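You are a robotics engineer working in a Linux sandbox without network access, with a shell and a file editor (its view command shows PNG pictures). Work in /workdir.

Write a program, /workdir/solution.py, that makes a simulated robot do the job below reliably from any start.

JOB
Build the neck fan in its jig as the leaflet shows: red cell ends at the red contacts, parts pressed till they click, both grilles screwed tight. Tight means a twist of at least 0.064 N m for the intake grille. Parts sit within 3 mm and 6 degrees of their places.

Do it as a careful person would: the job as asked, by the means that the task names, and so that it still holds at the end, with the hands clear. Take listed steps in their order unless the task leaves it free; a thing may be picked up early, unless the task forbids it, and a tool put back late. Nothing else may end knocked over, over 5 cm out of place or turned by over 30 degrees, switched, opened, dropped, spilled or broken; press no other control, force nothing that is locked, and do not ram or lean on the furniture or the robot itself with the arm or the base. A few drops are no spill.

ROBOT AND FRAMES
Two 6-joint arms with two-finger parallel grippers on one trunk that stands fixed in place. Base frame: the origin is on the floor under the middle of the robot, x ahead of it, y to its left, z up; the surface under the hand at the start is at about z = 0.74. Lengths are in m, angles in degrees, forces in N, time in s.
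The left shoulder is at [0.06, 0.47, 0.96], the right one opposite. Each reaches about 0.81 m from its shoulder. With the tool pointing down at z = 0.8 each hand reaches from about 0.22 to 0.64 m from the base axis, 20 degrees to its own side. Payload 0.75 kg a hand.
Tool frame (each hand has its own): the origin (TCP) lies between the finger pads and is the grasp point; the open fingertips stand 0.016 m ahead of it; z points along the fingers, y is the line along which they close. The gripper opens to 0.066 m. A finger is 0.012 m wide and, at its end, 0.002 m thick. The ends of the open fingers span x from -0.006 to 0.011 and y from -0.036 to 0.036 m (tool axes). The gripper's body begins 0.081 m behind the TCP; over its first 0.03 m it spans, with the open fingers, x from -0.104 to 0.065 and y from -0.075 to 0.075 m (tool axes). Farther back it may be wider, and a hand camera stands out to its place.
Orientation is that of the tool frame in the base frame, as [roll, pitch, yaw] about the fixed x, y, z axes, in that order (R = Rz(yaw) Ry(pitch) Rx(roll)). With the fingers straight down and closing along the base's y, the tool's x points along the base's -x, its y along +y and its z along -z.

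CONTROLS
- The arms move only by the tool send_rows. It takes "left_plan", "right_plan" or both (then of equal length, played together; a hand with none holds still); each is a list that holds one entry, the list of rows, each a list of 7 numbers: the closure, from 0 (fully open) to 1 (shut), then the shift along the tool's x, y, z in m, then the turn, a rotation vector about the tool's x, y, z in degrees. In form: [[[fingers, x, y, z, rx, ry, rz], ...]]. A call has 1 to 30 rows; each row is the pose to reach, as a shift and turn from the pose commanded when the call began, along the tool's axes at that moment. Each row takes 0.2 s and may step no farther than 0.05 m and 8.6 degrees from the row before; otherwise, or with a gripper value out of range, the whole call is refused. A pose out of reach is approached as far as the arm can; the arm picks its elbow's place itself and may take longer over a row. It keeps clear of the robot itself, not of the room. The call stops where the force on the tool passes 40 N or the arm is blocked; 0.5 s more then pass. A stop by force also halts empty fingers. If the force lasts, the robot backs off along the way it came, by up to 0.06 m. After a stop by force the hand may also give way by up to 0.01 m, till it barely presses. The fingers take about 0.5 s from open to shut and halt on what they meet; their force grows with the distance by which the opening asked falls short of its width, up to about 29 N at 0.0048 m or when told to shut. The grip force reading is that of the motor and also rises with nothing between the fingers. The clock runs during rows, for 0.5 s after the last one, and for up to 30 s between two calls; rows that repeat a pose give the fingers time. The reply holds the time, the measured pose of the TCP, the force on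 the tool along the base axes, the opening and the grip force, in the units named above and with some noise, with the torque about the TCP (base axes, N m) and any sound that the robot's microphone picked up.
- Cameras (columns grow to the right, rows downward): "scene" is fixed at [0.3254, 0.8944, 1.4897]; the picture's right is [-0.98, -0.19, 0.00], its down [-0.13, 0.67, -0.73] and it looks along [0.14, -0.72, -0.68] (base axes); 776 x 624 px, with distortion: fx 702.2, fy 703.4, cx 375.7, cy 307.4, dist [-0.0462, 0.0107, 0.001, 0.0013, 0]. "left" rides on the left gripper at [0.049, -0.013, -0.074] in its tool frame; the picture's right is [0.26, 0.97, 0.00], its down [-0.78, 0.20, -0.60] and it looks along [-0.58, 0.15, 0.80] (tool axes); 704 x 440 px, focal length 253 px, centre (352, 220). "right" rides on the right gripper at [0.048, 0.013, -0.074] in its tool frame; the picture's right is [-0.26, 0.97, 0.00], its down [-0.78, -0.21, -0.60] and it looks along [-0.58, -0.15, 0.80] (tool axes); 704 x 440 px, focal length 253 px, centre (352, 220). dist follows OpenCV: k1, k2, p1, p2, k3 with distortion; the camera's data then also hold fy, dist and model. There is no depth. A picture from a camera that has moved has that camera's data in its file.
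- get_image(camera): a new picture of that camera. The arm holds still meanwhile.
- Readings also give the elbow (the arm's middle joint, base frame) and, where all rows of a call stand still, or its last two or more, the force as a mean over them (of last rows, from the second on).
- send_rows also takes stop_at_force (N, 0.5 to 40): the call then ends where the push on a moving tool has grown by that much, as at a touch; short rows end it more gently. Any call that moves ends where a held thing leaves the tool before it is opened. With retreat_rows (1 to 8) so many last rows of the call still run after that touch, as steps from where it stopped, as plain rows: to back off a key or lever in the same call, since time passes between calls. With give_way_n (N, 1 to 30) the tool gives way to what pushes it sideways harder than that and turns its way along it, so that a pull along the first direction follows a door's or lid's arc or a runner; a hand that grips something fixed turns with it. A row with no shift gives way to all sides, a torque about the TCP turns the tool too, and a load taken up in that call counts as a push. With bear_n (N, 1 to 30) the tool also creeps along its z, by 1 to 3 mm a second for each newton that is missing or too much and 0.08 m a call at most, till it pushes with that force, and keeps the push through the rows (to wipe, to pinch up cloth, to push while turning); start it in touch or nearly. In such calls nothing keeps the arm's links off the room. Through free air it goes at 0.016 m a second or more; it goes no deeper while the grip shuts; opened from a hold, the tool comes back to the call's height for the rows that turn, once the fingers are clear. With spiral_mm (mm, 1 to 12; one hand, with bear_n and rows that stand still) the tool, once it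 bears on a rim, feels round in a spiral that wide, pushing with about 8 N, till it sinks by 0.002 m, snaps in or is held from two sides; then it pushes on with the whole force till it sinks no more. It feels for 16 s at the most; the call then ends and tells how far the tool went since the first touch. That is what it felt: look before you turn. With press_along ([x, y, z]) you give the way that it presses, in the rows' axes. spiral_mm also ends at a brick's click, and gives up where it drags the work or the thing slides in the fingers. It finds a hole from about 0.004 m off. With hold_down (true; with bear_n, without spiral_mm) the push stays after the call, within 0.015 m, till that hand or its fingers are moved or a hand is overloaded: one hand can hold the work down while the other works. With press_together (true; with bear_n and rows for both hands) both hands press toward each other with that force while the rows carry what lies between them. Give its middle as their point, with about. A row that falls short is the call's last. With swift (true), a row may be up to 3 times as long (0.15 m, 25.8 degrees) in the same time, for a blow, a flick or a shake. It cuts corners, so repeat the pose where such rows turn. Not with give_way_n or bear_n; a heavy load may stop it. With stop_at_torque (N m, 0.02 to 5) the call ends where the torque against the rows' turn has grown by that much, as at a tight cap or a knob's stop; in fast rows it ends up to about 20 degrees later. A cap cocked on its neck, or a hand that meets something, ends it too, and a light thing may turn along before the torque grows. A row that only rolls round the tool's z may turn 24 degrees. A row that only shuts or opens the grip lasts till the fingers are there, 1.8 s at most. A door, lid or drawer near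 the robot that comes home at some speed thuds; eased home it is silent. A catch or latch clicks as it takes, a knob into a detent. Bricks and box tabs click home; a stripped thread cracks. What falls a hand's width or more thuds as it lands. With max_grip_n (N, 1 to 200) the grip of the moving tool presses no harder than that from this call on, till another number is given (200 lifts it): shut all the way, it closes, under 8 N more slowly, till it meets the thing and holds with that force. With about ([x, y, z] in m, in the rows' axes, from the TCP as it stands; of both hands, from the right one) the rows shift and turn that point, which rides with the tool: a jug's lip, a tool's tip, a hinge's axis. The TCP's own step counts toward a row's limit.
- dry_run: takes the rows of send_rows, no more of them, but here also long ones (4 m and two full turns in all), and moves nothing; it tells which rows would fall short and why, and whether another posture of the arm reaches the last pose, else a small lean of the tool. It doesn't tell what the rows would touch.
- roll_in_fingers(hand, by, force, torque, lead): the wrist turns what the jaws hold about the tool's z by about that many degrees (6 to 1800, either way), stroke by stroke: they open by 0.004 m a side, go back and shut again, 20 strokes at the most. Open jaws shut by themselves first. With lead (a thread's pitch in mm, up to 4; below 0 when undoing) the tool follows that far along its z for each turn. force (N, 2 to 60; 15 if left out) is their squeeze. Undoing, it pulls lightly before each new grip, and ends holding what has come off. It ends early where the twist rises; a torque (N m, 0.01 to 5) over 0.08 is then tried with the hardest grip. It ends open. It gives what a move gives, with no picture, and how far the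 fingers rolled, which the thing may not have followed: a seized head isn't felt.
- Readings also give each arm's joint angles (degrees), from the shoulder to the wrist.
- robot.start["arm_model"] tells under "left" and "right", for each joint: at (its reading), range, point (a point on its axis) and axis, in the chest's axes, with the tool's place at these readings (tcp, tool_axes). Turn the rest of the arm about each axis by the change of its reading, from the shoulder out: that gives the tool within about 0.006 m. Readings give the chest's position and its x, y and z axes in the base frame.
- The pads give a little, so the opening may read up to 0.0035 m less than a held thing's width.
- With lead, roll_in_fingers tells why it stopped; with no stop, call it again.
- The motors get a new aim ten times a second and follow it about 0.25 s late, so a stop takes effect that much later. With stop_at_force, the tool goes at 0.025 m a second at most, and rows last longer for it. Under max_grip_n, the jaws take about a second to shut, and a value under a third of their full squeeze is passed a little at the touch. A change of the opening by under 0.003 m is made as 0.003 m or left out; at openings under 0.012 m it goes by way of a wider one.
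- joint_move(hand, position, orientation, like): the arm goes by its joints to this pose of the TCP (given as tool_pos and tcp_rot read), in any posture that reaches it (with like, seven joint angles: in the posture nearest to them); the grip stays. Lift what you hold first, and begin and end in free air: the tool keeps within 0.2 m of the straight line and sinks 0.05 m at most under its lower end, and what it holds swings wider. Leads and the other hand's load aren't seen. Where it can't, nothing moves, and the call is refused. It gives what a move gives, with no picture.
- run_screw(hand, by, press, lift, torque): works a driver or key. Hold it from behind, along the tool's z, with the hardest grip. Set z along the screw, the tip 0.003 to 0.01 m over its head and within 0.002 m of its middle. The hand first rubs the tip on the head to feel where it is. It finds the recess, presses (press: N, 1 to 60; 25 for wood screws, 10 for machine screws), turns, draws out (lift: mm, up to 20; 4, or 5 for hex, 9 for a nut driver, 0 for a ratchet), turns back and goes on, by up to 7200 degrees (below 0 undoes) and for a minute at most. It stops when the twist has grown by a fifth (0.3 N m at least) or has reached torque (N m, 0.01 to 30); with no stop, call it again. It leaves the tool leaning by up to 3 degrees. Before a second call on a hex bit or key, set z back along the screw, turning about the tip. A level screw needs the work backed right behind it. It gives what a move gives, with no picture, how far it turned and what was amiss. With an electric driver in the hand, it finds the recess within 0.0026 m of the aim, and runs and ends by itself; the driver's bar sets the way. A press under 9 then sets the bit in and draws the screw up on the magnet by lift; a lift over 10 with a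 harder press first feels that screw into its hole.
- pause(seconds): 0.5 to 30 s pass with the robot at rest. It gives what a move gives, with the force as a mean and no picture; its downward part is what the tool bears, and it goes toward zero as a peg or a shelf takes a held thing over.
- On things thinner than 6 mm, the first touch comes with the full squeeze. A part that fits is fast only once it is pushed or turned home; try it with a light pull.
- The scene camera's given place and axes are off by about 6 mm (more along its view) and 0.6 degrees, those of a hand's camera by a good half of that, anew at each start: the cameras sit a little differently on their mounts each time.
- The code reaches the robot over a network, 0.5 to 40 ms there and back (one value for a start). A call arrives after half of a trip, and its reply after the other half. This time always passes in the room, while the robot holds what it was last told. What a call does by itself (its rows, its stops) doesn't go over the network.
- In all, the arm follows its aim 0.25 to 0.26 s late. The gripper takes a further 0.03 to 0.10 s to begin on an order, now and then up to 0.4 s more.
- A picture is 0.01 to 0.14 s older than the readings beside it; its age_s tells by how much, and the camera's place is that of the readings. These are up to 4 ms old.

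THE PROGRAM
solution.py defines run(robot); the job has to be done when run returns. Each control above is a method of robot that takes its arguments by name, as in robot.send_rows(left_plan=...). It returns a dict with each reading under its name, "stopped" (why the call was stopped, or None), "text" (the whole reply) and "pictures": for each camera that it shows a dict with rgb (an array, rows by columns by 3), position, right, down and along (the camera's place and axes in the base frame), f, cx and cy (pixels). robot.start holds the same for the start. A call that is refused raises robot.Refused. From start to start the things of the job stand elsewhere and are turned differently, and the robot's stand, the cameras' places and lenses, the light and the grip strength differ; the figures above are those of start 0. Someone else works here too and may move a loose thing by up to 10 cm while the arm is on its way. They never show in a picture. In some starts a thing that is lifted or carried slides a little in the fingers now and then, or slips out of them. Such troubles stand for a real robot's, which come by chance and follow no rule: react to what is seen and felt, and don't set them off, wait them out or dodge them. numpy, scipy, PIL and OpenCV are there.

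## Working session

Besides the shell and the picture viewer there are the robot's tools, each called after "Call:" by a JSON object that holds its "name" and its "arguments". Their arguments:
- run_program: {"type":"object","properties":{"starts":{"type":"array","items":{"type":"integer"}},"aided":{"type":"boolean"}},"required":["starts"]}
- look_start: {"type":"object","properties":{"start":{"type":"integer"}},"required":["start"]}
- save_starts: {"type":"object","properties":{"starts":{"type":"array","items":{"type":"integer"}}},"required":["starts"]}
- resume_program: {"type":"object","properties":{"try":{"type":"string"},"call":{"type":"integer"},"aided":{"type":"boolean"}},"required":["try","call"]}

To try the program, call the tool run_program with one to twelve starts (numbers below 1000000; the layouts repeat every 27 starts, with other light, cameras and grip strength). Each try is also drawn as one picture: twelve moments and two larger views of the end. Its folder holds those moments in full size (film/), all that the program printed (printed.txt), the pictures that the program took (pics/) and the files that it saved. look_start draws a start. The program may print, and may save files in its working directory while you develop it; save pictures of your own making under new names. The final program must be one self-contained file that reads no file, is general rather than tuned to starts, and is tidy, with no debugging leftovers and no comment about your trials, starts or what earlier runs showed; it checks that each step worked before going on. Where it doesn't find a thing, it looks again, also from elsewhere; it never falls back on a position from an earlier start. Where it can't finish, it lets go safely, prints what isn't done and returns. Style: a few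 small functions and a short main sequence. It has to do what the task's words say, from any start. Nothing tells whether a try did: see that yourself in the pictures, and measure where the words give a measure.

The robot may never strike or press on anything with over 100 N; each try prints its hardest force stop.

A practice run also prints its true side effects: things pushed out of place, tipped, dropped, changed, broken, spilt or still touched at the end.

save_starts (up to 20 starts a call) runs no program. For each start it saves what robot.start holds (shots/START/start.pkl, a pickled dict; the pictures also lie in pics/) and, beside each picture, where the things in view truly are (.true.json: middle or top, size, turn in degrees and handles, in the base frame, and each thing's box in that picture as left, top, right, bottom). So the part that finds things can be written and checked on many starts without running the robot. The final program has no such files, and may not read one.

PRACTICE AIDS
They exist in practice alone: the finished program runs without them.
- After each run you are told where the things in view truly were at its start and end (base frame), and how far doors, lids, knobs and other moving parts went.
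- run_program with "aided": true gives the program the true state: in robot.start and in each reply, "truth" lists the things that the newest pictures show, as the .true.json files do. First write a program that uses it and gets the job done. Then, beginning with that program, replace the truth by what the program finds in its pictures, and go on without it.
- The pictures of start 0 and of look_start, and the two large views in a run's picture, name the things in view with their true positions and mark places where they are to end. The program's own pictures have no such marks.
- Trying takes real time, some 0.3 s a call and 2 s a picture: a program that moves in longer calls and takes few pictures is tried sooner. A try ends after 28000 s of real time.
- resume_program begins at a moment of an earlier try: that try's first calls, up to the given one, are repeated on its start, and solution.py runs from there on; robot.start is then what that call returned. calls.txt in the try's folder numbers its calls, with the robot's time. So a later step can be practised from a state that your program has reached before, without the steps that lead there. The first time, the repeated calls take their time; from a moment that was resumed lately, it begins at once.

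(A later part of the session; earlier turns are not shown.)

```bash
cd /workdir; cat src/d_arm.py src/e_bench.py
```

```text
# ---------------------------------------------------------------- the arms

SIGN = {'left': -1, 'right': 1}
MOUNT = {'left': shift(48.5, -13, -74) @ turn(2, 75.17) @ turn(0, -36.63),
         'right': shift(48.5, 13, -74) @ turn(2, 104.83) @ turn(0, -36.63)}
TABLE_Z = 740
STIFFNESS = np.array([300, 300, 300, 50, 50, 10])  # N m per radian
PARKED = np.array([15, -10, 115, 0, 75, 15])
LOWEST, HIGHEST = np.array([-170, -100, 20, -170, 14, -168]), np.array([170, 69, 170, 170, 122, 168])


class Trouble(Exception):
    """A step that did not work."""


def forward(side, q):
    """The tool's pose for six joint angles."""
    s = SIGN[side]
    arm = shift(60, -470 * s, 220) @ turn(2, s * q[0]) @ turn(1, q[1]) @ shift(60, 0, 300) @ turn(1, q[2] - 90)
    return arm @ shift(300) @ turn(0, s * q[3]) @ turn(1, q[4]) @ turn(0, s * q[5]) @ shift(199.7) @ turn(1, 90)


def inverse(side, T):
    """The joint angles for a pose or an array of poses; beyond its reach the elbow's angle is 11."""
    s, upper = SIGN[side], np.hypot(60, 300)
    x, y, z = np.moveaxis(T[..., :3, 3] - 199.7 * T[..., :3, 2] - [60, -470 * s, 220], -1, 0)
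    bend = np.arccos(np.clip((x * x + y * y + z * z - upper ** 2 - 300 ** 2) / (600 * upper), -1, 1))
    swing, crank = np.degrees(np.arctan2(y, x)), np.degrees(np.arctan(0.2))
    lift = np.degrees(np.arctan2(np.hypot(x, y), z) - np.arctan2(300 * np.sin(bend), upper + 300 * np.cos(bend))) - crank
    elbow = np.degrees(bend) + crank
    W = turn(1, 90 - lift - elbow) @ turn(2, -swing) @ T @ turn(1, -90)
    wrist = np.degrees([s * np.arctan2(W[..., 1, 0], -W[..., 2, 0]), np.arccos(np.clip(W[..., 0, 0], -1, 1)),
                        s * np.arctan2(W[..., 0, 1], W[..., 0, 2])])
    return np.stack([s * swing, lift, elbow, *wrist], -1)


class Arm:
    """One arm. Its poses are true ones in the world: the readings, corrected by what its camera saw."""

    DOUBT = np.array([1, 1.5, 1.5, 2.5, 2.5, 2.5, 30, 30, 2, 0.2, 0.2, 5, 0.5, 0.5, 0.5, 0.2, 0.2, 0.2])

    def __init__(self, robot, side):
        self.robot, self.side, self.closure, self.drags, self.failures, self.clicked = robot, side, 0.0, [], [], False
        self.load = self.width = self.grip = self.pinched = None
        self.mount, self.stand, self.errors, self.sightings = MOUNT[side], shift(-420, -60), np.zeros(18), []
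        self.read(robot.start)

    def read(self, reply):
        T = shift(*np.multiply(reply[self.side + '_tool_pos'], 1000) - [0, 0, TABLE_Z])
        T[:3, :3] = Rotation.from_euler('xyz', reply[self.side + '_tcp_rot'], degrees=True).as_matrix()
        self.q, self.opening = inverse(self.side, T), 1000 * reply[self.side + '_gripper_width']
        self.force, self.moment, self.reply = np.array(reply[self.side + '_force']), np.array(reply[self.side + '_moment']), reply
        self.clicked |= 'snap' in reply['text']
        if self.load:
            self.load.trail = [(self.tool @ inv(self.grip) @ self.load.kind.middle)[:2, 3]] + self.load.trail[:1]
            if self.opening < max(self.width - 4, self.width / 2):
                self.load = None
                raise Trouble('it slipped out of the fingers')

    def take(self, part, pose):
        """Notes that the fingers have closed on a part at this pose."""
        self.load, self.width = part, self.opening
        self.grip = self.pinched = inv(pose) @ self.tool

    @property
    def pressure(self):
        """The upward force, beyond what the joints' friction showed while the tool was sinking freely."""
        return self.force[2] - np.median(self.drags[-5:] or [3])

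    def model(self, q, errors):
        """The errors are six joint offsets, a twist of the arm's stand and a twist of its hand."""
        return from_twist(errors[6:12]) @ self.stand @ forward(self.side, (q + errors[:6]).T) @ from_twist(errors[12:])

    @property
    def tool(self):
        return self.model(self.q, self.errors)

    def joints(self, T):
        before, after = from_twist(self.errors[6:12]) @ self.stand, from_twist(self.errors[12:])
        return inverse(self.side, inv(before) @ T @ inv(after)) - self.errors[:6]

    def reaches(self, T):
        q = self.joints(T)
        return ((q > LOWEST) & (q < HIGHEST)).all(-1)

    def learn(self, q, camera, covariance):
        """Adds a measured camera pose and fits the arm's errors to all of them."""
        floor = np.diag(np.square([0.5, 0.5, 0.5, 0.15, 0.15, 0.15]))
        self.sightings.append((q, camera, np.linalg.cholesky(inv(4 * covariance + floor)).T))
        qs, cameras, weights = map(np.array, zip(*self.sightings))

        def misses(errors):
            miss = to_twist(cameras @ inv(self.model(qs, errors) @ self.mount))
            return np.r_[(weights @ miss[..., None]).ravel(), errors / self.DOUBT]
        self.errors = least_squares(misses, self.errors, loss='soft_l1', f_scale=2, xtol=1e-4, ftol=1e-4).x

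    def view(self, picture, q, opening):
        return View(picture, self.model(q, self.errors) @ self.mount, finger_shape(opening).at(inv(self.mount)))

    def photograph(self):
        reply = self.robot.get_image(camera=self.side)
        return reply['pictures'][self.side], self.q, self.opening

    def find_mount(self):
        """Measures where the camera sits from where it sees the fingertips."""
        upright = turn(0, 180)
        view = View(self.photograph()[0], upright @ MOUNT[self.side], None)
        tool, quality, _ = fit(view, finger_shape(self.opening), upright, [3, 3, 3, 0.2, 0.2, 0.2], reaches=(30, 10, 4, 3))
        self.mount = inv(tool) @ view.pose
        return quality > 0.75

    def aim(self, target, distance, yaw, tilt):
        """The tool pose from which the target shows in the clear upper part of the picture."""
        T = turn(2, yaw) @ turn(1, -tilt) @ DOWN
        return shift(*(target - apply(T @ self.mount, distance * unit(np.array([0, -0.4, 1]))))) @ T

    def rows(self, moves, **options):
        plan = [[self.closure, *(np.divide(move, [1000, 1000, 1000, 1, 1, 1])).tolist()] for move in moves]
        height = self.tool[2, 3]
        try:
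            self.read(self.robot.send_rows(**{self.side + '_plan': [plan]}, **options))
        except self.robot.Refused:
            raise Trouble('the arm refused a move')
        if self.tool[2, 3] < height - 1.5 and self.pressure < 6:
            self.drags.append(self.force[2])

    def open_to(self, opening, **options):
        self.closure = float(np.clip(1 - opening / 66, 0, 1))
        self.rows(np.zeros((3, 6)), **options)

    def swing(self, q):
        """Goes to these joint angles, through free air."""
        goal, self.drags = forward(self.side, q), []
        try:
            self.read(self.robot.joint_move(hand=self.side, position=((goal[:3, 3] + [0, 0, TABLE_Z]) / 1000).tolist(),
                                            orientation=Rotation.from_matrix(goal[:3, :3]).as_euler('xyz', degrees=True).tolist(),
                                            like=np.insert(q, 2, 0).tolist()))
        except self.robot.Refused:
            log('REFUSED', self.q, q)
            raise Trouble('the arm found no way')

    def follow(self, path, **options):
        """Moves through these joint angles."""
        self.rows(to_twist(inv(forward(self.side, self.q)) @ forward(self.side, path.T)), **options)

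    def change(self, angles, count=2):
        """Adds these joint angles to the commanded ones."""
        move = to_twist(inv(forward(self.side, self.q)) @ forward(self.side, self.q + angles))
        self.rows(np.linspace(0, move, count + 1)[1:])

    def step(self, T):
        """Makes good the way from where the tool is to T."""
        self.change(self.joints(T) - self.q, min(int(norm((T - self.tool)[:3, 3]) / 4 + norm(self.joints(T) - self.q)) + 2, 30))

    def creep(self, T, drop):
        """Sinks a little and steers the fingertips over T. The big joints stick, so only the wrist steers."""
        steering = np.eye(6)[[1, 3, 4, 5]]
        poses = np.r_[self.model(self.q + steering, self.errors), [T]] @ TIP
        here = self.tool @ TIP
        *effects, miss = np.c_[poses[:, :3, 3] - here[:3, 3], to_twist(poses @ inv(here))[:, 5]]
        self.change(np.linalg.solve(np.transpose(effects), [*0.7 * miss[:2], -drop, 0.5 * miss[3]]) @ steering)

    def wind(self, axis, angle, **options):
        """Turns the hand clockwise round an upright axis."""
        poses = shift(*axis) @ turn(2, np.linspace(0, -angle, int(angle / 8.2) + 2)[1:]) @ shift(*-axis) @ self.tool
        self.follow(self.joints(poses), **options)

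    def miss(self, T):
        """Where the fingertips are, counted from where they would be at T."""
        return ((self.tool - T) @ TIP)[:3, 3]

    def push(self, force):
        """Adds this much downward force at the fingertips, by asking of each joint what that force would bend it."""
        levers = ((self.model(self.q + np.eye(6), self.errors) - self.tool) @ TIP)[:, 2, 3] * np.degrees(0.001)
        self.change(np.degrees(-force * levers / STIFFNESS), 2 + int(abs(force) / 4))

    def ease(self):
        if self.pressure > 3:
            self.push(1 - self.pressure)

    def bear(self, force, rows=8, **options):
        """Presses straight down."""
        self.rows(np.zeros((rows, 6)), bear_n=force, press_along=(-self.tool[2, :3]).tolist(), **options)


# ---------------------------------------------------------------- the bench and the ways across it

HOVER = 65  # the height from which the hand comes down
PLAY, SLACK = 10, 7  # how much wider than a part the fingers open, to pick it up and to let it go
TOUCH = 4.5  # the force that counts as a touch
SURE = 0.36  # the score above which a find needs no closer look
LEGS = 14  # how often a part may be picked up
CLOCKWISE = turn(2, np.arange(0, -360, -10))
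Leg = collections.namedtuple('Leg', 'arm source grip width target final')


class Part:
    """A part with its place in the shell. While it is lost it has no pose, only a trail of where it last was."""

    def __init__(self, name, *place):
        self.name, self.kind, self.goal = name, KINDS[name], shift(*place)
        self.pose, self.trail, self.fitted = None, [], False

    @property
    def shape(self):
        return self.kind.shape.at(self.pose)

    def lose(self):
        self.pose, self.trail = None, [(self.pose @ self.kind.middle)[:2, 3]]


class Relief:
    """The heights of whatever stands on the table, grown sideways by 1, 6 and 15 mm."""

    LOW, HIGH = np.array([-550, -750]), np.array([650, 750])

    def __init__(self, shape):
        heights = from_above(shape, self.LOW, self.HIGH, 1)[0].copy()
        self.fine, self.near, self.wide = (cv2.dilate(heights, np.ones((2 * r + 1, 2 * r + 1))) for r in (1, 6, 15))

    def gap(self, heights, points):
        """The least height of each set of points above the relief."""
        i, j = np.moveaxis(np.clip(points[..., :2] - self.LOW, 0, self.HIGH - self.LOW - 1).astype(int), -1, 0)
        return (points[..., 2] - heights[j, i]).min(-1)


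def strain(arm, poses, opening, relief):
    """How awkward each of these tool poses is to come down to; infinite if out of reach or obstructed."""
    q, cost = arm.joints(poses), np.full(poses.shape[:-2], np.inf)
    ok = arm.reaches(poses) & arm.reaches(shift(z=HOVER) @ poses)
    T, (tips, body) = poses[ok], hand_points(opening)
    room, tips = relief.gap(relief.wide, apply(T, body)), apply(T, tips)
    gaze = np.degrees(np.arccos(-T[:, 2, :3] @ unit(TIP[:3, 3] - arm.mount[:3, 3])))
    stretch = np.maximum((q[ok][:, [1, 2, 4]] - [60, 55, 32]) / [4, -20, -10], 0)
    posture = (lean(T) / 25) ** 2 + (gaze / 55) ** 4 + (stretch ** 2).sum(1) + (q[ok][:, 5] / 160) ** 4
    crowding = 1.5 * (relief.gap(relief.near, tips) < 0) + np.clip(1 - room / 25, 0, 1)
    for failed in arm.failures:
        posture += (norm((T - failed)[:, :3, 3], axis=1) < 30) * np.where((T * failed)[:, :3, :3].sum((1, 2)) > 2.7, 3, 1)
    cost[ok] = np.where((relief.gap(relief.fine, tips) > 0.3) & (room > 5), posture + crowding, np.inf)
    return cost


def cheapest(arms, kind, holds, sources, targets, onward, relief):
    """For each source pose, the cost of the best leg to any target plus its onward cost; and that leg for the first."""
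    costs, best, final = np.full(len(sources), np.inf), None, onward.max() == 0
    near = np.argsort(onward)[:300]
    ends, awry = targets[near, None] @ kind.spins, np.r_[[0] * len(kind.spins), 3 + np.abs(kind.skews) / 6]
    for arm, (grip, width) in itertools.product(arms, holds):
        pinch = shift(*(grip @ TIP)[:3, 3])
        starts = sources[:, None] @ np.r_[kind.spins, pinch @ turn(2, kind.skews) @ inv(pinch)]
        placing = (1 if final else 0.5) * strain(arm, ends @ grip, width + SLACK, relief) + onward[near, None] + 5 * (width < 6)
        if placing.min() < costs.max():
            picking = 0.5 * strain(arm, starts @ grip, width + PLAY, relief) + awry
            if picking[0].min() + placing.min() < costs[0]:
                best = Leg(arm, starts[0, picking[0].argmin()], grip, width, ends.reshape(-1, 4, 4)[placing.argmin()], final)
            costs = np.minimum(costs, picking.min(1) + placing.min())
    return costs, best


class Bench:
    """All that is known of the work place. Bare marks the free table top, in squares of 4 mm."""

    def __init__(self, robot):
        self.arms = [Arm(robot, side) for side in SIGN]
        self.parts = [Part(*step) for step in STEPS]
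        self.furniture, self.bare = JIG, None
        self.offsets = itertools.cycle([(0, 0), (60, -90), (-50, 80), (70, 70), (-40, -80)])

    def scene(self, without=None):
        return sum([self.furniture, SHELL] + [p.shape for p in self.parts if p.pose is not None and p is not without])

    def assembly(self):
        return sum([SHELL] + [p.shape for p in self.parts if p.fitted])

    def spots(self, kind, period, relief):
        """Poses on the table in which a part has room around it: the roomiest in each square of 48 mm."""
        room = 4 * cv2.distanceTransform(np.uint8(self.bare & (relief.fine[::4, ::4] == 0)), cv2.DIST_L2, 5)
        outline = np.unique(np.round(np.r_[kind.shape.faces.mean(1), kind.shape.faces[:, 0]] * [1, 1, 0] / 6) * 6, axis=0)
        squares = np.array([[shift(x + dx, y + dy) for dx in (0, 12, -12, 24) for dy in (0, 12, -12, 24)]
                            for x in range(-168, 220, 48) for y in range(-432, 433, 48)])
        spots = []
        for yaw in range(0, period or 1, 30):
            i, j = np.moveaxis((apply(squares @ turn(2, yaw), outline)[..., :2] - Relief.LOW) // 4, -1, 0).astype(int)
            least = np.minimum(room[j, i].min(-1), 32)
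            spots.append(squares[np.arange(len(squares)), least.argmax(1)][least.max(1) >= 12] @ turn(2, yaw))
        return np.concatenate(spots)

    def route(self, part):
        """The next leg of the part's best way: straight to its place, or by way of free spots on the table."""
        kind, relief, stages = part.kind, Relief(self.scene(without=part)), part.kind.stages(part.pose)
        spots = self.spots(kind, 360 if len(stages) > 3 else kind.period, relief)
        onward, legs = np.zeros(1), []
        for holds, release, rest in stages:
            costs, leg = cheapest(self.arms, kind, holds, np.r_[[part.pose], spots @ rest],
                                  spots @ release if legs else part.goal[None], onward, relief)
            onward = np.minimum(costs[1:] + 1.5, onward if legs and release is rest else np.inf)
            legs.append((costs[0], leg))
            cost, leg = min(legs, key=lambda item: item[0])
            if cost <= onward.min(initial=np.inf):
                break
        if leg is None:
            part.lose()
            raise Trouble('no hand can take it to its place')
        self.cost = cost  #dev
        return leg

    def travel(self, arm, goal):
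        """Goes to these joint angles by the most direct way that clears everything; the other arm stands aside."""
        for other in self.arms:
            if other is not arm and np.abs(other.q - PARKED).max() > 10:
                self.travel_alone(other, PARKED)
        self.travel_alone(arm, goal)

    def travel_alone(self, arm, goal):
        relief, points = Relief(self.scene()), np.concatenate(hand_points(arm.opening))[::2]
        if arm.load:
            points = np.r_[points, apply(inv(arm.grip), arm.load.kind.shape.faces.mean(1))]

        def room(path):
            qs = np.concatenate([np.linspace(a, b, 25) for a, b in zip([arm.q] + path, path)])
            return min(relief.gap(relief.wide, apply(arm.model(qs, arm.errors), points)).min(), 18)
        ends = np.array([arm.q, goal])
        raised = [arm.joints(shift(z=z) @ arm.model(ends, arm.errors)).clip(LOWEST, HIGHEST) for z in (30, 80)]
        tucked = np.where([1, 0, 0, 1, 0, 1], ends, PARKED)
        for q in max(([*way, goal] for way in [[], *raised, tucked]), key=room):
            for stage in np.linspace(arm.q, q, int(np.abs(q - arm.q).max() / 60) + 2)[1:]:
                arm.swing(stage)

    def look_at(self, arm, target, distance=310, yaws=range(-60, 61, 20)):
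        """A shot of a point from the handiest pose, or None if the arm cannot get it into view."""
        poses = np.array([arm.aim(np.array(target), distance, yaw, tilt) for yaw in yaws for tilt in (-15, 0, 15, 30)])
        cost = strain(arm, shift(z=-40) @ poses, 66, Relief(self.scene()))
        if cost.min() < np.inf:
            self.travel(arm, arm.joints(poses[cost.argmin()]))
            return arm.photograph()
```

```bash
cd /workdir; cat src/f_survey.py; cat dev/harness.py dev/build.py dev/empty.py dev/lib.py
```

```text
# ---------------------------------------------------------------- looking around

def sight_jig(arm, shot):
    """Looks for the jig in a shot, and corrects the arm's model by it."""
    view, jig = arm.view(*shot), JIG + SHELL
    guesses = [np.eye(4)] + [pose for _, pose in search(view, jig, 360, covered(view, None), (80, 0), 260)[:2]]
    frame, quality, covariance = max((fit(view, jig, guess, [20, 20, 10, 4, 4, 4], reaches=(20, 10, 4, 3), count=800)
                                      for guess in guesses), key=lambda result: result[1])
    if quality > 0.72:
        if not arm.sightings:
            arm.stand = inv(level(frame)) @ arm.stand
        arm.learn(shot[1], inv(frame) @ view.pose, covariance)


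def calibrate(bench, arm):
    """Finds the jig and takes it in from several sides; returns the shots."""
    shots, s = [], SIGN[arm.side]
    for x, y in ((40, 0), (40, 150), (40, -150), (-60, 0), (120, 0)):
        if not arm.sightings:
            shots.append(bench.look_at(arm, (x, y, 0), 350, [20 * s]))
            if shots[-1]:
                sight_jig(arm, shots[-1])
    for x, yaw, distance in ((70, 0, 330), (70, 70, 270), (70, -50, 270), (60, 30, 220), (100, 100, 330), (40, -20, 250)):
        if 0 < len(arm.sightings) < 5:
            shots.append(bench.look_at(arm, (x, -20 * s, 0), distance, [yaw * s]))
            if shots[-1]:
                sight_jig(arm, shots[-1])
    if len(arm.sightings) < 2:
        raise Trouble('the jig was not found')
    return [arm.view(*shot) for shot in shots if shot]


def find_furniture(bench, views):
    """The jig, the robot's trunk and the leaflet."""
    top, foot = mosaic(views), patch(oblong(60, 420, 30), 0, WHITE) + patch(oblong(110, 470, 5), -0.02, TABLE)
    guesses = [pose for _, pose in search(top, foot, 96, top.rgb.max(2) == 0, (330, 0), 150)[:2]]
    fits = [fit(view, LEAFLET, guess, [15, 15, 0.5, 0.1, 0.1, 4], reaches=(15, 6, 3)) for view in views for guess in guesses]
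    sure = [(np.trace(covariance) / quality ** 8, k) for k, (_, quality, covariance) in enumerate(fits) if quality > 0.7]
    leaflet = [fits[min(sure)[1]][0]] if sure else guesses
    trunk = prism(oblong(300, 1300, 28), 0, 90, DARK).at(level(from_twist(bench.arms[0].errors[6:12]) @ bench.arms[0].stand))
    return sum([JIG, trunk] + [LEAFLET.at(pose) for pose in leaflet])


def find_bare(bench, views):
    """Where the table is green, or is covered only by a part that will leave nothing behind."""
    red, green, blue = np.moveaxis(mosaic(views).rgb[::-1], -1, 0)
    bare = cv2.morphologyEx(np.uint8((green > red + 10) & (green > blue - 5)), cv2.MORPH_CLOSE, np.ones((5, 5))) > 0
    parts = sum([JIG] + [p.shape for p in bench.parts if p.pose is not None and p.name != 'cell'])
    return bare | (Relief(parts).wide[::4, ::4] > 0)


def overlaps(name, pose, other_name, other_pose):
    """Whether two finds are too close to be two things."""
    a, b = (apply(T, KINDS[n].shape.faces.mean(1)[::3])[:, :2] for n, T in ((name, pose), (other_name, other_pose)))
    return any(cv2.pointPolygonTest(cv2.convexHull(np.float32(p)), q.mean(0).tolist(), True) > -3 for p, q in ((a, b), (b, a)))


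def finds_in(bench, view, names, centre=None, radius=280):
    """Whatever the view shows of these kinds of part, within the arms' reach."""
    if centre is None:
        ray = view.pose[:3, :3] @ [0, -0.3, 1]
        centre = (view.pose[:3, 3] - ray * view.pose[2, 3] / ray[2])[:2]
    hidden = covered(view, bench.furniture)
    return [find for name in names for find in detect(view, name, hidden, centre, radius)
            if find[0] > 0.05 and abs(find[2][1, 3] - bench.arms[0].stand[1, 3]) < 640]


def distinct(finds, known):
    """The best find at each place, best first, apart from the places of the known parts."""
    kept = [(1, part.name, part.pose) for part in known]
    for find in sorted(finds, key=lambda find: -find[0] - KINDS[find[1]].radius / 1000):
        if not any(overlaps(*find[1:], *other[1:]) for other in kept):
            kept.append(find)
    return kept[len(known):]


def shoot(bench, place, distance):
    """A view of a place on the table from the nearer arm, or else from the other; None if neither can."""
    for arm in sorted(bench.arms, key=lambda arm: apart(shift(*place), arm.stand @ shift(60, -470 * SIGN[arm.side]))):
        shot = bench.look_at(arm, (*place, 0), distance, range(-120, 121, 20))
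        if shot:
            return arm.view(*shot)


def survey(bench, views=()):
    """Looks over the whole table, each time from other places, and gives a pose to each part that is lost."""
    views, missing, known = list(views), [p for p in bench.parts if p.pose is None], [p for p in bench.parts if p.pose is not None]
    names, (dx, dy) = list(dict.fromkeys(part.name for part in missing)), next(bench.offsets)
    for arm in sorted(bench.arms, key=lambda arm: -np.abs(arm.q - PARKED).max()):
        for x, y in ((-140, 110), (0, 220), (170, 230), (200, 420), (40, 420), (-120, 380)):
            shot = bench.look_at(arm, (x + dx, -(y + dy) * SIGN[arm.side], 0))
            views += [arm.view(*shot)] if shot else []
    finds = [find for view in views for find in finds_in(bench, view, names)]
    for name in names:
        parts = [part for part in missing if part.name == name]
        for score, _, pose in [find for find in distinct(finds, known) if find[1] == name][:len(parts) + 5]:
            if score < SURE and sum(find[0] > SURE and find[1] == name for find in distinct(finds, known)) < len(parts):
                view = shoot(bench, pose[:2, 3], 190)
                finds += finds_in(bench, view, [name], pose[:2, 3], 120) if view else []
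        poses = [pose for score, other, pose in distinct(finds, known) if other == name and score > 0.2][:len(parts)]
        for part, pose in zip(parts, sorted(poses, key=lambda pose: -pose[1, 3])):
            part.pose = pose
            log('found', name, to_twist(pose)[[0, 1, 2, 5]], [round(f[0], 2) for f in finds if f[2] is pose])
    return views


def make_out(views, kind, scene):
    """The score and the pose of whatever in these views is most like the part, however it lies."""
    clues, shape, finds = [Clues(view, scene + TOP) for view in views], kind.shape.at(inv(kind.middle)), []
    for pose in guess_poses(clues, kind)[1][:6]:
        qualities = []
        for view, reaches in itertools.product(views, [(6, 3)] * 2):
            pose, quality, _ = fit(view, shape, pose, [1.5, 1.5, 1.5, 4, 4, 4], scene, reaches, 200)
            qualities.append(quality)
        finds.append((np.mean(qualities) * min(clue.support(kind, pose[None])[0] for clue in clues), pose @ inv(kind.middle)))
    return max(finds, key=lambda find: find[0])


def hunt(bench, part, place, distance):
    """Looks for a part from both sides of a place; returns the score and the pose of the best find."""
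    views = [view for side in (0.35, -0.35) for view in [shoot(bench, place + [0, side * distance], distance)] if view]
    for view in views:
        frame, quality, _ = fit(view, JIG + bench.assembly(), np.eye(4), [2.5, 2.5, 2, 0.5, 0.5, 0.6], None, (10, 4, 3), 900)
        view.pose = inv(frame) @ view.pose if quality > 0.6 else view.pose
    checkviews(bench, part, views)  #dev
    return make_out(views, part.kind, bench.scene()) if len(views) > 1 else (0, None)


def relocate(bench, part):
    """Looks for a lost part where it last was, and then all over the table."""
    trail = np.linspace(part.trail[0], part.trail[-1], int(norm(part.trail[0] - part.trail[-1]) / 120 + 1.5)) if part.trail else []
    for place in [*trail, *np.array([(x, y) for y in (0, -220, 220, -420, 420) for x in (-70, 130)])]:
        score, pose = hunt(bench, part, place, 260)
        log('  hunt', place, score, pose is not None and to_twist(pose))
        if score > 0.05:
            score, pose = hunt(bench, part, (pose @ part.kind.middle)[:2, 3], 170)
            log('  closer', score, pose is not None and to_twist(pose))
        if score > 0.15:
            flat = level(pose) @ part.kind.rests[-1]
            part.pose = flat if pose[2, 2] > 0.97 and abs(pose[2, 3] - flat[2, 3]) < 3 else pose
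            return
    for other in bench.parts:
        other.pose = other.pose if other.fitted else None
    survey(bench)
    raise Trouble('it was not found')


def get_bearings(bench):
    for arm in bench.arms:
        arm.swing(PARKED)
    views = []
    for arm in bench.arms:
        for swing in (0, 25, 50):
            if arm.find_mount():
                break
            arm.swing(PARKED + [swing, 10, -10, 0, 0, 0])
        arm.stand = bench.arms[0].stand
        views += calibrate(bench, arm)
    bench.furniture = find_furniture(bench, views)
    bench.bare = find_bare(bench, survey(bench, views))


# ================= development harness
import pickle as _pk, base64 as _b64, zlib as _zl, time as _tm, io as _io
np.set_printoptions(precision=2, suppress=True, linewidth=170)
class Proxy:
    def __init__(s, r, n=0): s.r, s.n, s.start, s.Refused = r, n, r.start, r.Refused
    def __getattr__(s, k):
        f = getattr(s.r, k)
        def g(**kw):
            out = f(**kw); s.n += 1; s.last = out
            for l in out.get('text', '').split('\n'):
                if 'heard' in l and k != 'get_image': print('    [', s.n, l, ']')
            if out.get('stopped') and 'stop_at_torque' not in kw and 'spiral_mm' not in kw: print('    [', s.n, 'STOPPED', str(out['stopped'])[:200], ']')
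            with open('replies.txt', 'a') as fh:
                fh.write(f"#{s.n} {k} {[(a, b) for a, b in kw.items() if 'plan' not in a and a != 'like']} " + out.get('text', '').replace('\n', ' | ') + '\n')
            if k == 'get_image':
                with open('truth.txt', 'a') as fh: fh.write(repr((s.n, kw['camera'], out.get('truth'))) + '\n')
            return out
        return g
class _P(_pk.Pickler):
    def persistent_id(s, o):
        if isinstance(o, Proxy): return 'robot'
        if isinstance(o, Kind): return 'K' + [n for n in KINDS if KINDS[n] is o][0]
        if isinstance(o, itertools.cycle): return 'cycle'
        if isinstance(o, type) and o.__name__ in ('Bench', 'Arm', 'Part', 'Shape', 'View'): return 'C' + o.__name__
def checkpoint(bench, tag):
    r = bench.arms[0].robot
    for a in bench.arms: a.reply = {k: v for k, v in a.reply.items() if k not in ('pictures', 'arm_model')}
    f = _io.BytesIO(); _P(f).dump(bench)
    open(f'ck_{tag}_{r.n}.pkl', 'wb').write(_zl.compress(f.getvalue())); print('CK', tag, r.n)
def restore(robot, blob):
    class U(_pk.Unpickler):
        def persistent_load(s, i): return robot if i == 'robot' else itertools.cycle([(60, -90), (-50, 80), (70, 70), (-40, -80)]) if i == 'cycle' else KINDS[i[1:]] if i[0] == 'K' else globals()[i[1:]]
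    b = U(_io.BytesIO(_zl.decompress(_b64.b64decode(blob)))).load()
    for a in b.arms: a.read(robot.start)
    for p, st in zip(b.parts, STEPS):
        if not p.fitted: p.goal = shift(*st[1:])
    return b
_shots = []
def snap(view, shapes, at, r=70, z=3, text=''):
    c = view.project(apply(inv(view.pose), np.array(at, float)))
    M = np.float32([[z, 0, z * (r - c[0])], [0, z, z * (r - c[1])]])
    img = cv2.warpAffine(np.clip(view.rgb, 0, 255).astype(np.uint8), M, (2 * r * z, 2 * r * z), flags=cv2.INTER_CUBIC)
    for k, S in enumerate(shapes):
        oth = sum([view.hand] + [O.at(inv(view.pose)) for O in shapes if O is not S])
        for p in visible_edges(view, S, inv(view.pose), oth, 1200)[1]: cv2.circle(img, tuple(np.int32(np.round(M @ [*p, 1]))), 0, [(255, 0, 255), (255, 255, 0), (0, 255, 255)][k], -1)
    cv2.putText(img, f'{len(_shots)} {text}', (3, 14), 0, .5, (255, 255, 255)); print('    snap', len(_shots)); _shots.append(1)
    cv2.imwrite(f'snap_{len(_shots) - 1:03d}.png', img[:, :, ::-1])
_print = print
def print(*a):
    with open('log.txt', 'a') as fh: _print(*a, file=fh)
    if not str(a[0]).startswith((' ', 'CK', '==', 'found', 'REFUSED')): _print(*a)
def log(*a): print(*[round(float(x), 2) if isinstance(x, (float, np.floating)) else x for x in a])
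def begin(robot):
    robot = Proxy(robot, CALL)
    if BLOB: return restore(robot, BLOB)
    bench = Bench(robot); get_bearings(bench); checkpoint(bench, 'survey'); return bench
def said(arm):
    return ' | '.join(l for l in arm.reply['text'].split('\n') if not l.startswith(('left_', 'right_', 'chest', 'left joints', 'right joints')))
_run=run
def run(robot):
    robot = Proxy(robot, CALL); t0 = _tm.time(); c0 = _tm.process_time()
    if not BLOB: _run(robot)
    else:
        bench = restore(robot, BLOB)
        try:
            for part in bench.parts[:STOP]:
                if not part.fitted: install(bench, part)
        except Trouble as trouble: print('Stopped', trouble)
        withdraw(bench); print('undone', [p.name for p in bench.parts if not p.fitted])
    print('wall %.0f cpu %.0f' % (_tm.time() - t0, _tm.process_time() - c0))
STOP = 14
"""build.py experiment.py [checkpoint]"""
import sys,glob,base64
s=''.join(open(f).read() for f in sorted(glob.glob('/workdir/src/[a-y]_*.py')))
s+=open('/workdir/dev/harness.py').read()
if len(sys.argv)>2:
    f=sorted(glob.glob(sys.argv[2]))[-1]; n=int(f[:-4].split('_')[-1]); print(f,n)
    s+=f'\nBLOB={base64.b64encode(open(f,"rb").read())!r}\nCALL={n}\n'
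else: s+='\nBLOB=None\nCALL=0\n'
s+=open(sys.argv[1]).read()
compile(s,'solution.py','exec'); open('/workdir/solution.py','w').write(s)

import sys,pickle,json,glob,time
def log(*a): print(*a)
def snap(*a,**k): pass
for _f in sorted(glob.glob('/workdir/src/[a-y]_*.py')): exec(compile(open(_f).read(),_f,'exec'))
np.set_printoptions(precision=2, suppress=True, linewidth=170)
def sheet(ims,cols,path='/workdir/v/a.png'):
    h=max(i.shape[0] for i in ims); w=max(i.shape[1] for i in ims)
    M=np.zeros((h*-(-len(ims)//cols),w*cols,3),np.uint8)
    for k,i in enumerate(ims): M[(k//cols)*h:(k//cols)*h+i.shape[0],(k%cols)*w:(k%cols)*w+i.shape[1]]=i
    cv2.imwrite(path,M[:,:,::-1])
def truth(s):
    things={}
    for f in glob.glob(f'/workdir/shots/{s%27}/pics/*.true.json'):
        for t in json.load(open(f))['things']: things[t['name'],tuple(t['centre'])]=t
    return list(things.values())
def campose(p):
    T=shift(*(np.array(p['position'])*1000-[0,0,740])); T[:3,:3]=Rotation.from_matrix(np.c_[p['right'],p['down'],p['along']]).as_matrix(); return T
def overlay(img,view,shape,frame,col=(255,0,255),others=None,z=1):
    T=inv(view.pose)@frame
    oth=sum(S for S in (view.hand, others and others.at(inv(view.pose))) if S)
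    own,uv,n,c=visible_edges(view,shape,T,oth,1500)
    for p in uv: cv2.circle(img,tuple(np.int32((p+0.5)*z-0.5+0.5)),0,col,-1)
    return img
def mount_of(side,p,o):
    v=View(p,turn(0,180)@MOUNT[side],None)
    X,q,c=fit(v,finger_shape(o),turn(0,180),[3,3,3,.2,.2,.2],reaches=(30,10,4,3))
    return inv(X)@v.pose,q
class Fake:
    start={s+k:v for s in SIGN for k,v in {'_tool_pos':[.3,0,1],'_tcp_rot':[180,0,180],'_gripper_width':.066,'_force':[0,0,0],'_moment':[0,0,0]}.items()}; start['text']=''
NAMES={'blower motor':'motor','white impeller':'impeller','purple cell':'cell','intake grille':'grille','orange button':'button','neck pad':'pad'}
SHAPES={n:k.shape for n,k in KINDS.items()}
def true_parts(s):
    """name, frame on the table in the jig's frame"""
    T=truth(s); sh=[t for t in T if 'shell' in t['name']][0]; o=np.array(sh['centre'])*1000-[83.5,0,0]; out=[]
    for t in T:
        n=NAMES.get(t['name'],t['name']); c=np.array(t['centre'])*1000-o
        if n not in SHAPES: continue
        yaw=t.get('yaw_deg',t.get('yaw',t.get('turn',0)))
        F=shift(c[0],c[1])@turn(2,yaw+90)
        if 'cover' in n: F=F@shift(-55)
        if n=='pad': F=F@shift(17.5)
        out.append((n,F))
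    return out
def calibrated(s,log,verbose=False):
    sh=[t for t in truth(s) if 'shell' in t['name']][0]; o=np.array(sh['centre'])*1000-[83.5,0,0]; arms={}
    for side in SIGN:
        arm=Arm(Fake,side); L=[l[1:] for l in log if l[0]==side]; arm.stand=shift(-o[0],-o[1])
        arm.mount,q=mount_of(side,L[0][0],L[0][2])
        for k in (5,6,4,0,2):
            v=arm.view(*L[k])
            G=[np.eye(4)]+[P for sc,P in search(v,JIG+SHELL,360,covered(v,None),(0,0),60)][:1]
            X,q,c=max((fit(v,JIG+SHELL,P,[20,20,10,4,4,4],reaches=(20,10,4,3),count=800) for P in G),key=lambda r:r[1])
            if verbose: print(side,k,round(q,2),to_twist(X))
            if q>0.7: arm.learn(L[k][1],inv(X)@v.pose,c)
        arms[side]=arm
    return arms
def load_views(s):
    out=[]
    for d in pickle.load(open(f'/tmp/views{s}.pkl','rb')):
        v=View.__new__(View); v.__dict__=dict(d); v.hand=Shape(**d['hand']); out.append(v)
    return out
def zoom(view,shape,frame,r=40,z=4,others=None,draw=True,at=None):
    c=view.project(apply(inv(view.pose)@frame,shape.faces.reshape(-1,3).mean(0) if at is None else np.array(at,float)))
    M=np.float32([[z,0,z*(r-c[0])],[0,z,z*(r-c[1])]]); img=cv2.warpAffine(np.clip(view.rgb,0,255).astype(np.uint8),M,(2*r*z,2*r*z),flags=cv2.INTER_CUBIC)
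    if draw:
        oth=sum(S for S in (view.hand, others and others.at(inv(view.pose))) if S)
        own,uv,n,cc=visible_edges(view,shape,inv(view.pose)@frame,oth,1500)
        for p in uv: cv2.circle(img,tuple(np.int32(np.round(M@[*p,1]))),1,(255,0,255),-1)
    return img
def checkviews(*a): pass
def checkpoint(*a): pass
```

```bash
cd /workdir; cat src/g_work.py
```

```text
# ---------------------------------------------------------------- picking up and setting down

def lower(arm, T, height=0, tolerance=1.0):
    """Comes down to this height above a pose, or till it touches, and returns the height reached.

    It never corrects upward, as the shoulder has wide play when it reverses.
    """
    for above in (28, 16, 10):
        if arm.miss(T)[2] > height + above + 4 and arm.pressure < TOUCH:
            arm.step(shift(z=height + above) @ T)
    trace = []  #dev
    for _ in range(30):
        *aside, above = arm.miss(shift(z=height) @ T)
        trace.append(f'{norm(aside):.1f}/{above:.1f}/{arm.pressure:.0f}')  #dev
        if arm.pressure > TOUCH or (above < 0.8 and norm(aside) < tolerance):
            break
        arm.creep(T, np.clip(0.7 * above, 0, 3) if norm(aside) < tolerance + 0.35 * above else 0)
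        if "robot's body" in arm.reply['text']:
            raise Trouble('the hand would meet the trunk')
    log('   lower', height, *trace, 'drag', arm.force[2] - arm.pressure)
    return arm.miss(T)[2]


def rise(arm, height=HOVER):
    start = arm.tool
    for above in (6, 14, height):
        arm.step(shift(z=above) @ start)


def sight_part(bench, arm, part, doubt):
    """Measures a loose part again from close by."""
    view, ground = arm.view(*arm.photograph()), shift(*part.pose[:2, 3])
    shape, others = part.shape.at(inv(ground)), JIG + bench.assembly()
    spread = [doubt, doubt, min(part.kind.radius / 20, 1.5), 0.5, 0.5, 6 if part.kind.period or lean(part.pose) > 20 else 0.1]
    frame, quality, _ = fit(view, shape, ground, spread, others, (3 * doubt, 4, 3))
    log('  sight', quality, likeness(view, shape.at(frame), others), to_twist(inv(ground) @ frame))
    snap(view, [shape.at(frame)], frame[:3, 3], text=f'sight {quality:.2f}')
    if quality * likeness(view, shape.at(frame), others) < 0.25:
        part.lose()
        raise Trouble('it is not where it was')
    part.pose = frame @ inv(ground) @ part.pose


def pick(bench, part, leg):
    arm, grip, relief = leg.arm, inv(part.pose) @ leg.source @ leg.grip, Relief(bench.scene(without=part))
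    openings = [min(leg.width + PLAY * k, 66) for k in (2, 1)]
    opening = min(openings, key=lambda opening: np.round(strain(arm, part.pose @ grip[None], opening, relief)))
    arm.open_to(opening)
    bench.travel(arm, arm.joints(shift(z=HOVER) @ part.pose @ grip))
    sight_part(bench, arm, part, 5)
    lower(arm, part.pose @ grip, 7 + part.shape.faces[..., 2].max() - (part.pose @ grip @ TIP)[2, 3], 3)
    sight_part(bench, arm, part, 2)
    tool = part.pose @ grip
    part.lose()
    if lower(arm, tool, 0.5) > 3.5:
        raise Trouble('the fingers met something on the way down')
    arm.open_to(0)
    log('  closed', arm.opening, leg.width, arm.reply[arm.side + '_finger_force'], arm.miss(tool))
    if not max(leg.width - 4.5, 0.5) < arm.opening < 1.15 * leg.width + 2:
        raise Trouble('the fingers did not get it')
    arm.take(part, tool @ inv(leg.grip))
    rise(arm)


def sight_load(arm, view, others):
    """Measures how the part sits in the fingers, where it may have slid or swivelled."""
    pinch, shape = arm.tool @ TIP, arm.load.kind.shape.at(inv(arm.pinched @ TIP))
    last = inv(TIP) @ inv(arm.grip) @ arm.pinched @ TIP
    frame, quality, _ = fit(view, shape, pinch, [1, 0.5, 0.7, 1, 2, 2], others, (8, 4, 3), start=last)
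    slid, better, _ = fit(view, shape, pinch, [4, 0.7, 4, 2, 10, 10], others, (24, 12, 6, 3), start=last)
    log('  load', quality, to_twist(inv(pinch) @ frame), 'wide', better, to_twist(inv(pinch) @ slid), arm.opening)
    arm.grip = arm.pinched @ TIP @ inv(slid if better > quality + 0.1 else frame) @ arm.tool
    if better > quality + 0.1:
        arm.pinched = arm.grip


def let_go(arm):
    opening, arm.load = arm.opening + SLACK + 1, None
    arm.ease()
    arm.open_to(opening)
    rise(arm)


def set_down(bench, arm, target):
    part = arm.load
    bench.travel(arm, arm.joints(shift(z=HOVER) @ target @ arm.grip))
    sight_load(arm, arm.view(*arm.photograph()), JIG)
    if lower(arm, target @ arm.grip, -8, 3) > 7:
        raise Trouble('the spot for it is taken')
    pose = arm.tool @ inv(arm.grip)
    log('  down', to_twist(pose), arm.force)
    part.pose = pose if pose[2, 2] < 0.7 else level(pose) @ part.kind.rests[-1]
    let_go(arm)


def free_hand(bench, arm):
    """Gets a hand clear of the work; what it holds goes to a free spot on the table."""
    if arm.load:
        arm.ease()
        rise(arm)
        kind, relief = arm.load.kind, Relief(bench.scene())
        spots = np.concatenate(bench.spots(kind, 360, relief)[:, None] @ [kind.rests[-1], kind.on_table(arm.tool @ inv(arm.grip))])
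        costs = strain(arm, spots @ arm.grip, arm.opening + SLACK, relief) + 3 * (1 - spots[:, 2, 2])
        if not np.isfinite(costs).any():
            raise Trouble('there is no spot to put it down')
        arm.failures.append(spots[costs.argmin()] @ arm.grip)
        set_down(bench, arm, spots[costs.argmin()])
    elif (arm.tool @ TIP)[2, 3] < HOVER:
        let_go(arm)


# ---------------------------------------------------------------- putting together

def sight_shell(bench, arm, view, guess=None):
    """The shell's pose as this arm sees it from here."""
    others = JIG + arm.load.kind.shape.at(arm.tool @ inv(arm.grip)) if arm.load else JIG
    guess, spread = (np.eye(4), [2.5, 2.5, 2, 0.6, 0.6, 0.8]) if guess is None else (guess, [1.2, 1.2, 1.2, 0.4, 0.4, 0.4])
    frame, quality, covariance = fit(view, bench.assembly(), guess, spread, others, (10, 4, 3), 900)
    log('  shell', quality, to_twist(frame), np.sqrt(np.diag(covariance))[:3])
    return frame


def align(bench, arm, shell=None):
    """Measures both the held part and the shell in one picture; returns the shell's pose."""
    view = arm.view(*arm.photograph())
    sight_load(arm, view, JIG + bench.assembly())
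    shell = sight_shell(bench, arm, view, shell)
    snap(view, [arm.load.kind.shape.at(arm.tool @ inv(arm.grip)), bench.assembly().at(shell)], (arm.tool @ TIP)[:3, 3], 110, 2, 'align')
    return shell


def feel_in(arm, pose, force):
    """Feels round for the fit for as long as that gains depth; returns the height that is left."""
    for _ in range(3):
        height = arm.miss(pose)[2]
        if height < 1.5 or arm.clicked:
            break
        arm.bear(force, spiral_mm=3)
        log('  spiral', arm.miss(pose), arm.force)
        if arm.miss(pose)[2] > height - 4:
            break
    return arm.miss(pose)[2]


def set_in(bench, arm, target):
    """Guides the held part down into its place; returns the shell's pose."""
    fitting = FITTINGS[arm.load.name]
    bench.travel(arm, arm.joints(shift(z=HOVER) @ target @ arm.grip))
    for force in (9, 11, 13):
        shell = align(bench, arm)
        for gate in fitting.gates:
            lower(arm, shell @ target @ arm.grip, gate + 7, 3)
            shell = align(bench, arm, shell)
            lower(arm, shell @ target @ arm.grip, gate + 1.5, 0.7)
        lower(arm, shell @ target @ arm.grip, -5, 3)
        log('  touch', arm.miss(shell @ target @ arm.grip), arm.force)
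        if feel_in(arm, shell @ target @ arm.grip, force) < fitting.give or arm.clicked:
            return shell
        arm.ease()
        rise(arm)
    raise Trouble('it does not go in')


def press(arm, limit=27):
    """Presses harder and harder, till there is a click or the fingers slide."""
    start = arm.tool
    trace = []  #dev
    for _ in range(14):
        if not arm.clicked and arm.pressure < limit and arm.miss(start)[2] > -7:
            arm.push(3)
            trace.append(f'{norm(arm.miss(start)[:2]):.1f}/{arm.miss(start)[2]:.1f}/{norm(arm.force[:2]):.0f}/{arm.pressure:.0f}')  #dev
    log('  press', *trace, arm.clicked)
    return arm.clicked


def press_home(bench, part):
    """Presses a part that lies in its place with the fingertips."""
    x, z, opening = FITTINGS[part.name].top
    poses = part.goal @ np.array([hold(x, 0, z + 1, yaw, tilt) for yaw in range(0, 360, 15) for tilt in TILTS])
    costs = np.array([strain(arm, poses, opening, Relief(bench.scene(without=part))) for arm in bench.arms])
    if costs.min() == np.inf:
        return False
    side, best = np.unravel_index(costs.argmin(), costs.shape)
    arm, pose = bench.arms[side], poses[best]
    bench.travel(arm, arm.joints(shift(z=HOVER) @ pose))
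    shell = sight_shell(bench, arm, arm.view(*arm.photograph()))
    arm.open_to(opening)
    lower(arm, shell @ pose, 8)
    if lower(arm, shell @ pose, -6, 2) < 7:
        press(arm, 30)
    arm.ease()
    rise(arm)
    return arm.clicked


def snap_in(bench, part, arm, pose):
    """Presses the held part till it clicks, with the fingertips if it slides in the grip."""
    if not press(arm) and arm.miss(pose)[2] > -2:
        arm.ease()
        arm.bear(9, spiral_mm=3)
        log('  spiral', arm.miss(pose), arm.force)
        press(arm)
    part.pose = part.goal
    let_go(arm)
    if not arm.clicked and not press_home(bench, part):
        part.lose()
        raise Trouble('it does not click')


def lay_on(bench, part, arm):
    """Presses the pad down on its pegs, and checks that it stays there."""
    press(arm, 15)
    part.pose = part.goal
    let_go(arm)
    view = arm.view(*arm.photograph())
    shell = sight_shell(bench, arm, view)
    frame, quality, _ = fit(view, part.kind.shape, shell @ part.goal, [3, 3, 3, 2, 2, 3], bench.assembly().at(shell), (12, 4, 3))
    log('  lies', quality, to_twist(inv(shell @ part.goal) @ frame))
    if quality < 0.4 or np.abs(to_twist(inv(shell @ part.goal) @ frame)).max() > 4:
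        part.lose()
        raise Trouble('it does not lie on its pegs')


def free_turn(arm, poses, relief):
    """How far each of these tool poses, 10 degrees apart clockwise, can be turned on."""
    cost = strain(arm, poses, 66, relief)
    free = np.tile(cost < max(6, cost.min() + 4), 2)
    return np.array([10 * (np.cumprod(free[k:k + 18]).sum() - 1) for k in range(36)])


def best_stroke(bench, part, relief):
    """The arm, the tool's pose and the angle for the handiest stroke round the grille."""
    strokes = []
    for arm, (grip, _) in itertools.product(bench.arms, part.kind.holds):
        poses = part.goal @ CLOCKWISE @ grip
        angles = free_turn(arm, poses, relief)
        merit = angles - 2 * lean(poses) - 3 * np.minimum(strain(arm, poses, 66, relief), 12)
        strokes.append((merit.max(), arm, poses[merit.argmax()], angles[merit.argmax()]))
    return max(strokes, key=lambda stroke: stroke[0])[1:]


def twist_tight(arm, axis, angle):
    """One stroke; whether the thread came to its stop and bore a firm twist."""
    start = arm.tool  #dev
    arm.wind(axis, max(angle, 5), stop_at_torque=0.1)
    log('  stroke', angle, 'did', to_twist(arm.tool @ inv(start))[5], arm.q, (arm.tool @ TIP)[:3, 3], arm.opening, arm.force, arm.moment, (arm.reply['stopped'] or '')[:50])
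    for _ in range(5 if arm.reply['stopped'] else 0):
        arm.wind(axis, 2.5)
        log('     twist', arm.moment, to_twist(arm.tool @ inv(start))[5], arm.opening)
        if arm.moment[2] > 0.3:
            return True
    return False


def screw(bench, part, arm, shell):
    """Turns the held grille down its thread, stroke by stroke, till it is tight."""
    relief, axis = Relief(bench.scene(without=part)), part.goal[:3, 3]
    angle = free_turn(arm, shift(*axis) @ CLOCKWISE @ shift(*-axis) @ arm.tool, relief)[0]
    turner, start, stroke = best_stroke(bench, part, relief)
    arm.load, part.pose = None, part.goal
    for _ in range(1800 // max(stroke, 40)):
        tight = twist_tight(arm, apply(shell, axis), angle)
        arm.open_to(66)
        rise(arm, 25)
        if tight:
            return
        arm, angle = turner, stroke
        arm.open_to(66)
        bench.travel(arm, arm.joints(shift(z=35) @ start))
        shell = sight_shell(bench, arm, arm.view(*arm.photograph()))
        lower(arm, shell @ start, 1.5)
        arm.open_to(0)
        log('  regrip', (arm.tool @ TIP)[:3, 3], arm.opening)
    raise Trouble('it does not get tight')


def mount(bench, part, leg):
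    shell = set_in(bench, leg.arm, leg.target)
    if part.name == 'grille':
        screw(bench, part, leg.arm, shell)
    elif part.name == 'pad':
        lay_on(bench, part, leg.arm)
    else:
        snap_in(bench, part, leg.arm, shell @ leg.target @ leg.arm.grip)
    part.fitted = True


# ---------------------------------------------------------------- the job

def advance(bench, part):
    """Takes a part one leg farther: to a handier spot, or into its place. A pose that fails is shunned afterward."""
    for arm in bench.arms:
        free_hand(bench, arm)
        arm.clicked = False
    if part.pose is None:
        relocate(bench, part)
    leg = bench.route(part)
    log('==', part.name, leg.arm.side, 'FINAL' if leg.final else 'to', leg.target[:2, 3], 'from', part.pose[:3, 3], 'lean', lean(leg.source @ leg.grip), lean(leg.target @ leg.grip), 'width', leg.width, 't', leg.arm.reply['t'], 'cost', bench.cost, 'tilts', np.degrees(np.arccos([min(part.pose[2, 2], 1), min(leg.target[2, 2], 1)])))
    try:
        pick(bench, part, leg)
        mount(bench, part, leg) if leg.final else set_down(bench, leg.arm, leg.target)
    except Trouble:
        leg.arm.failures.append(min((T @ leg.grip for T in (leg.source, leg.target)), key=lambda T: apart(T, leg.arm.tool)))
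        if not (leg.final and leg.arm.clicked):
            raise
        part.pose, part.fitted, leg.arm.load = part.goal, True, None


def install(bench, part):
    for arm in bench.arms:
        arm.failures = []
    for _ in range(LEGS):
        checkpoint(bench, f'{bench.parts.index(part):02d}')
        try:
            advance(bench, part)
        except Trouble as trouble:
            print(f'{part.name}: {trouble}')
        if part.fitted:
            return
    raise Trouble(f'the {part.name} could not be fitted')


def withdraw(bench):
    """Lets go of whatever the hands hold, and takes them out of the way."""
    for arm in bench.arms:
        for _ in range(3):
            try:
                free_hand(bench, arm)
                bench.travel_alone(arm, PARKED)
                break
            except Trouble as trouble:
                print(f'{arm.side} hand: {trouble}')


def run(robot):
    bench = Bench(robot)
    try:
        get_bearings(bench)
        for part in bench.parts:
            install(bench, part)
    except Trouble as trouble:
        print(f'Stopped: {trouble}.')
    withdraw(bench)
    undone = [part.name for part in bench.parts if not part.fitted]
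    print('Not done: ' + ', '.join(undone) if undone else 'The neck fan is built.')
```

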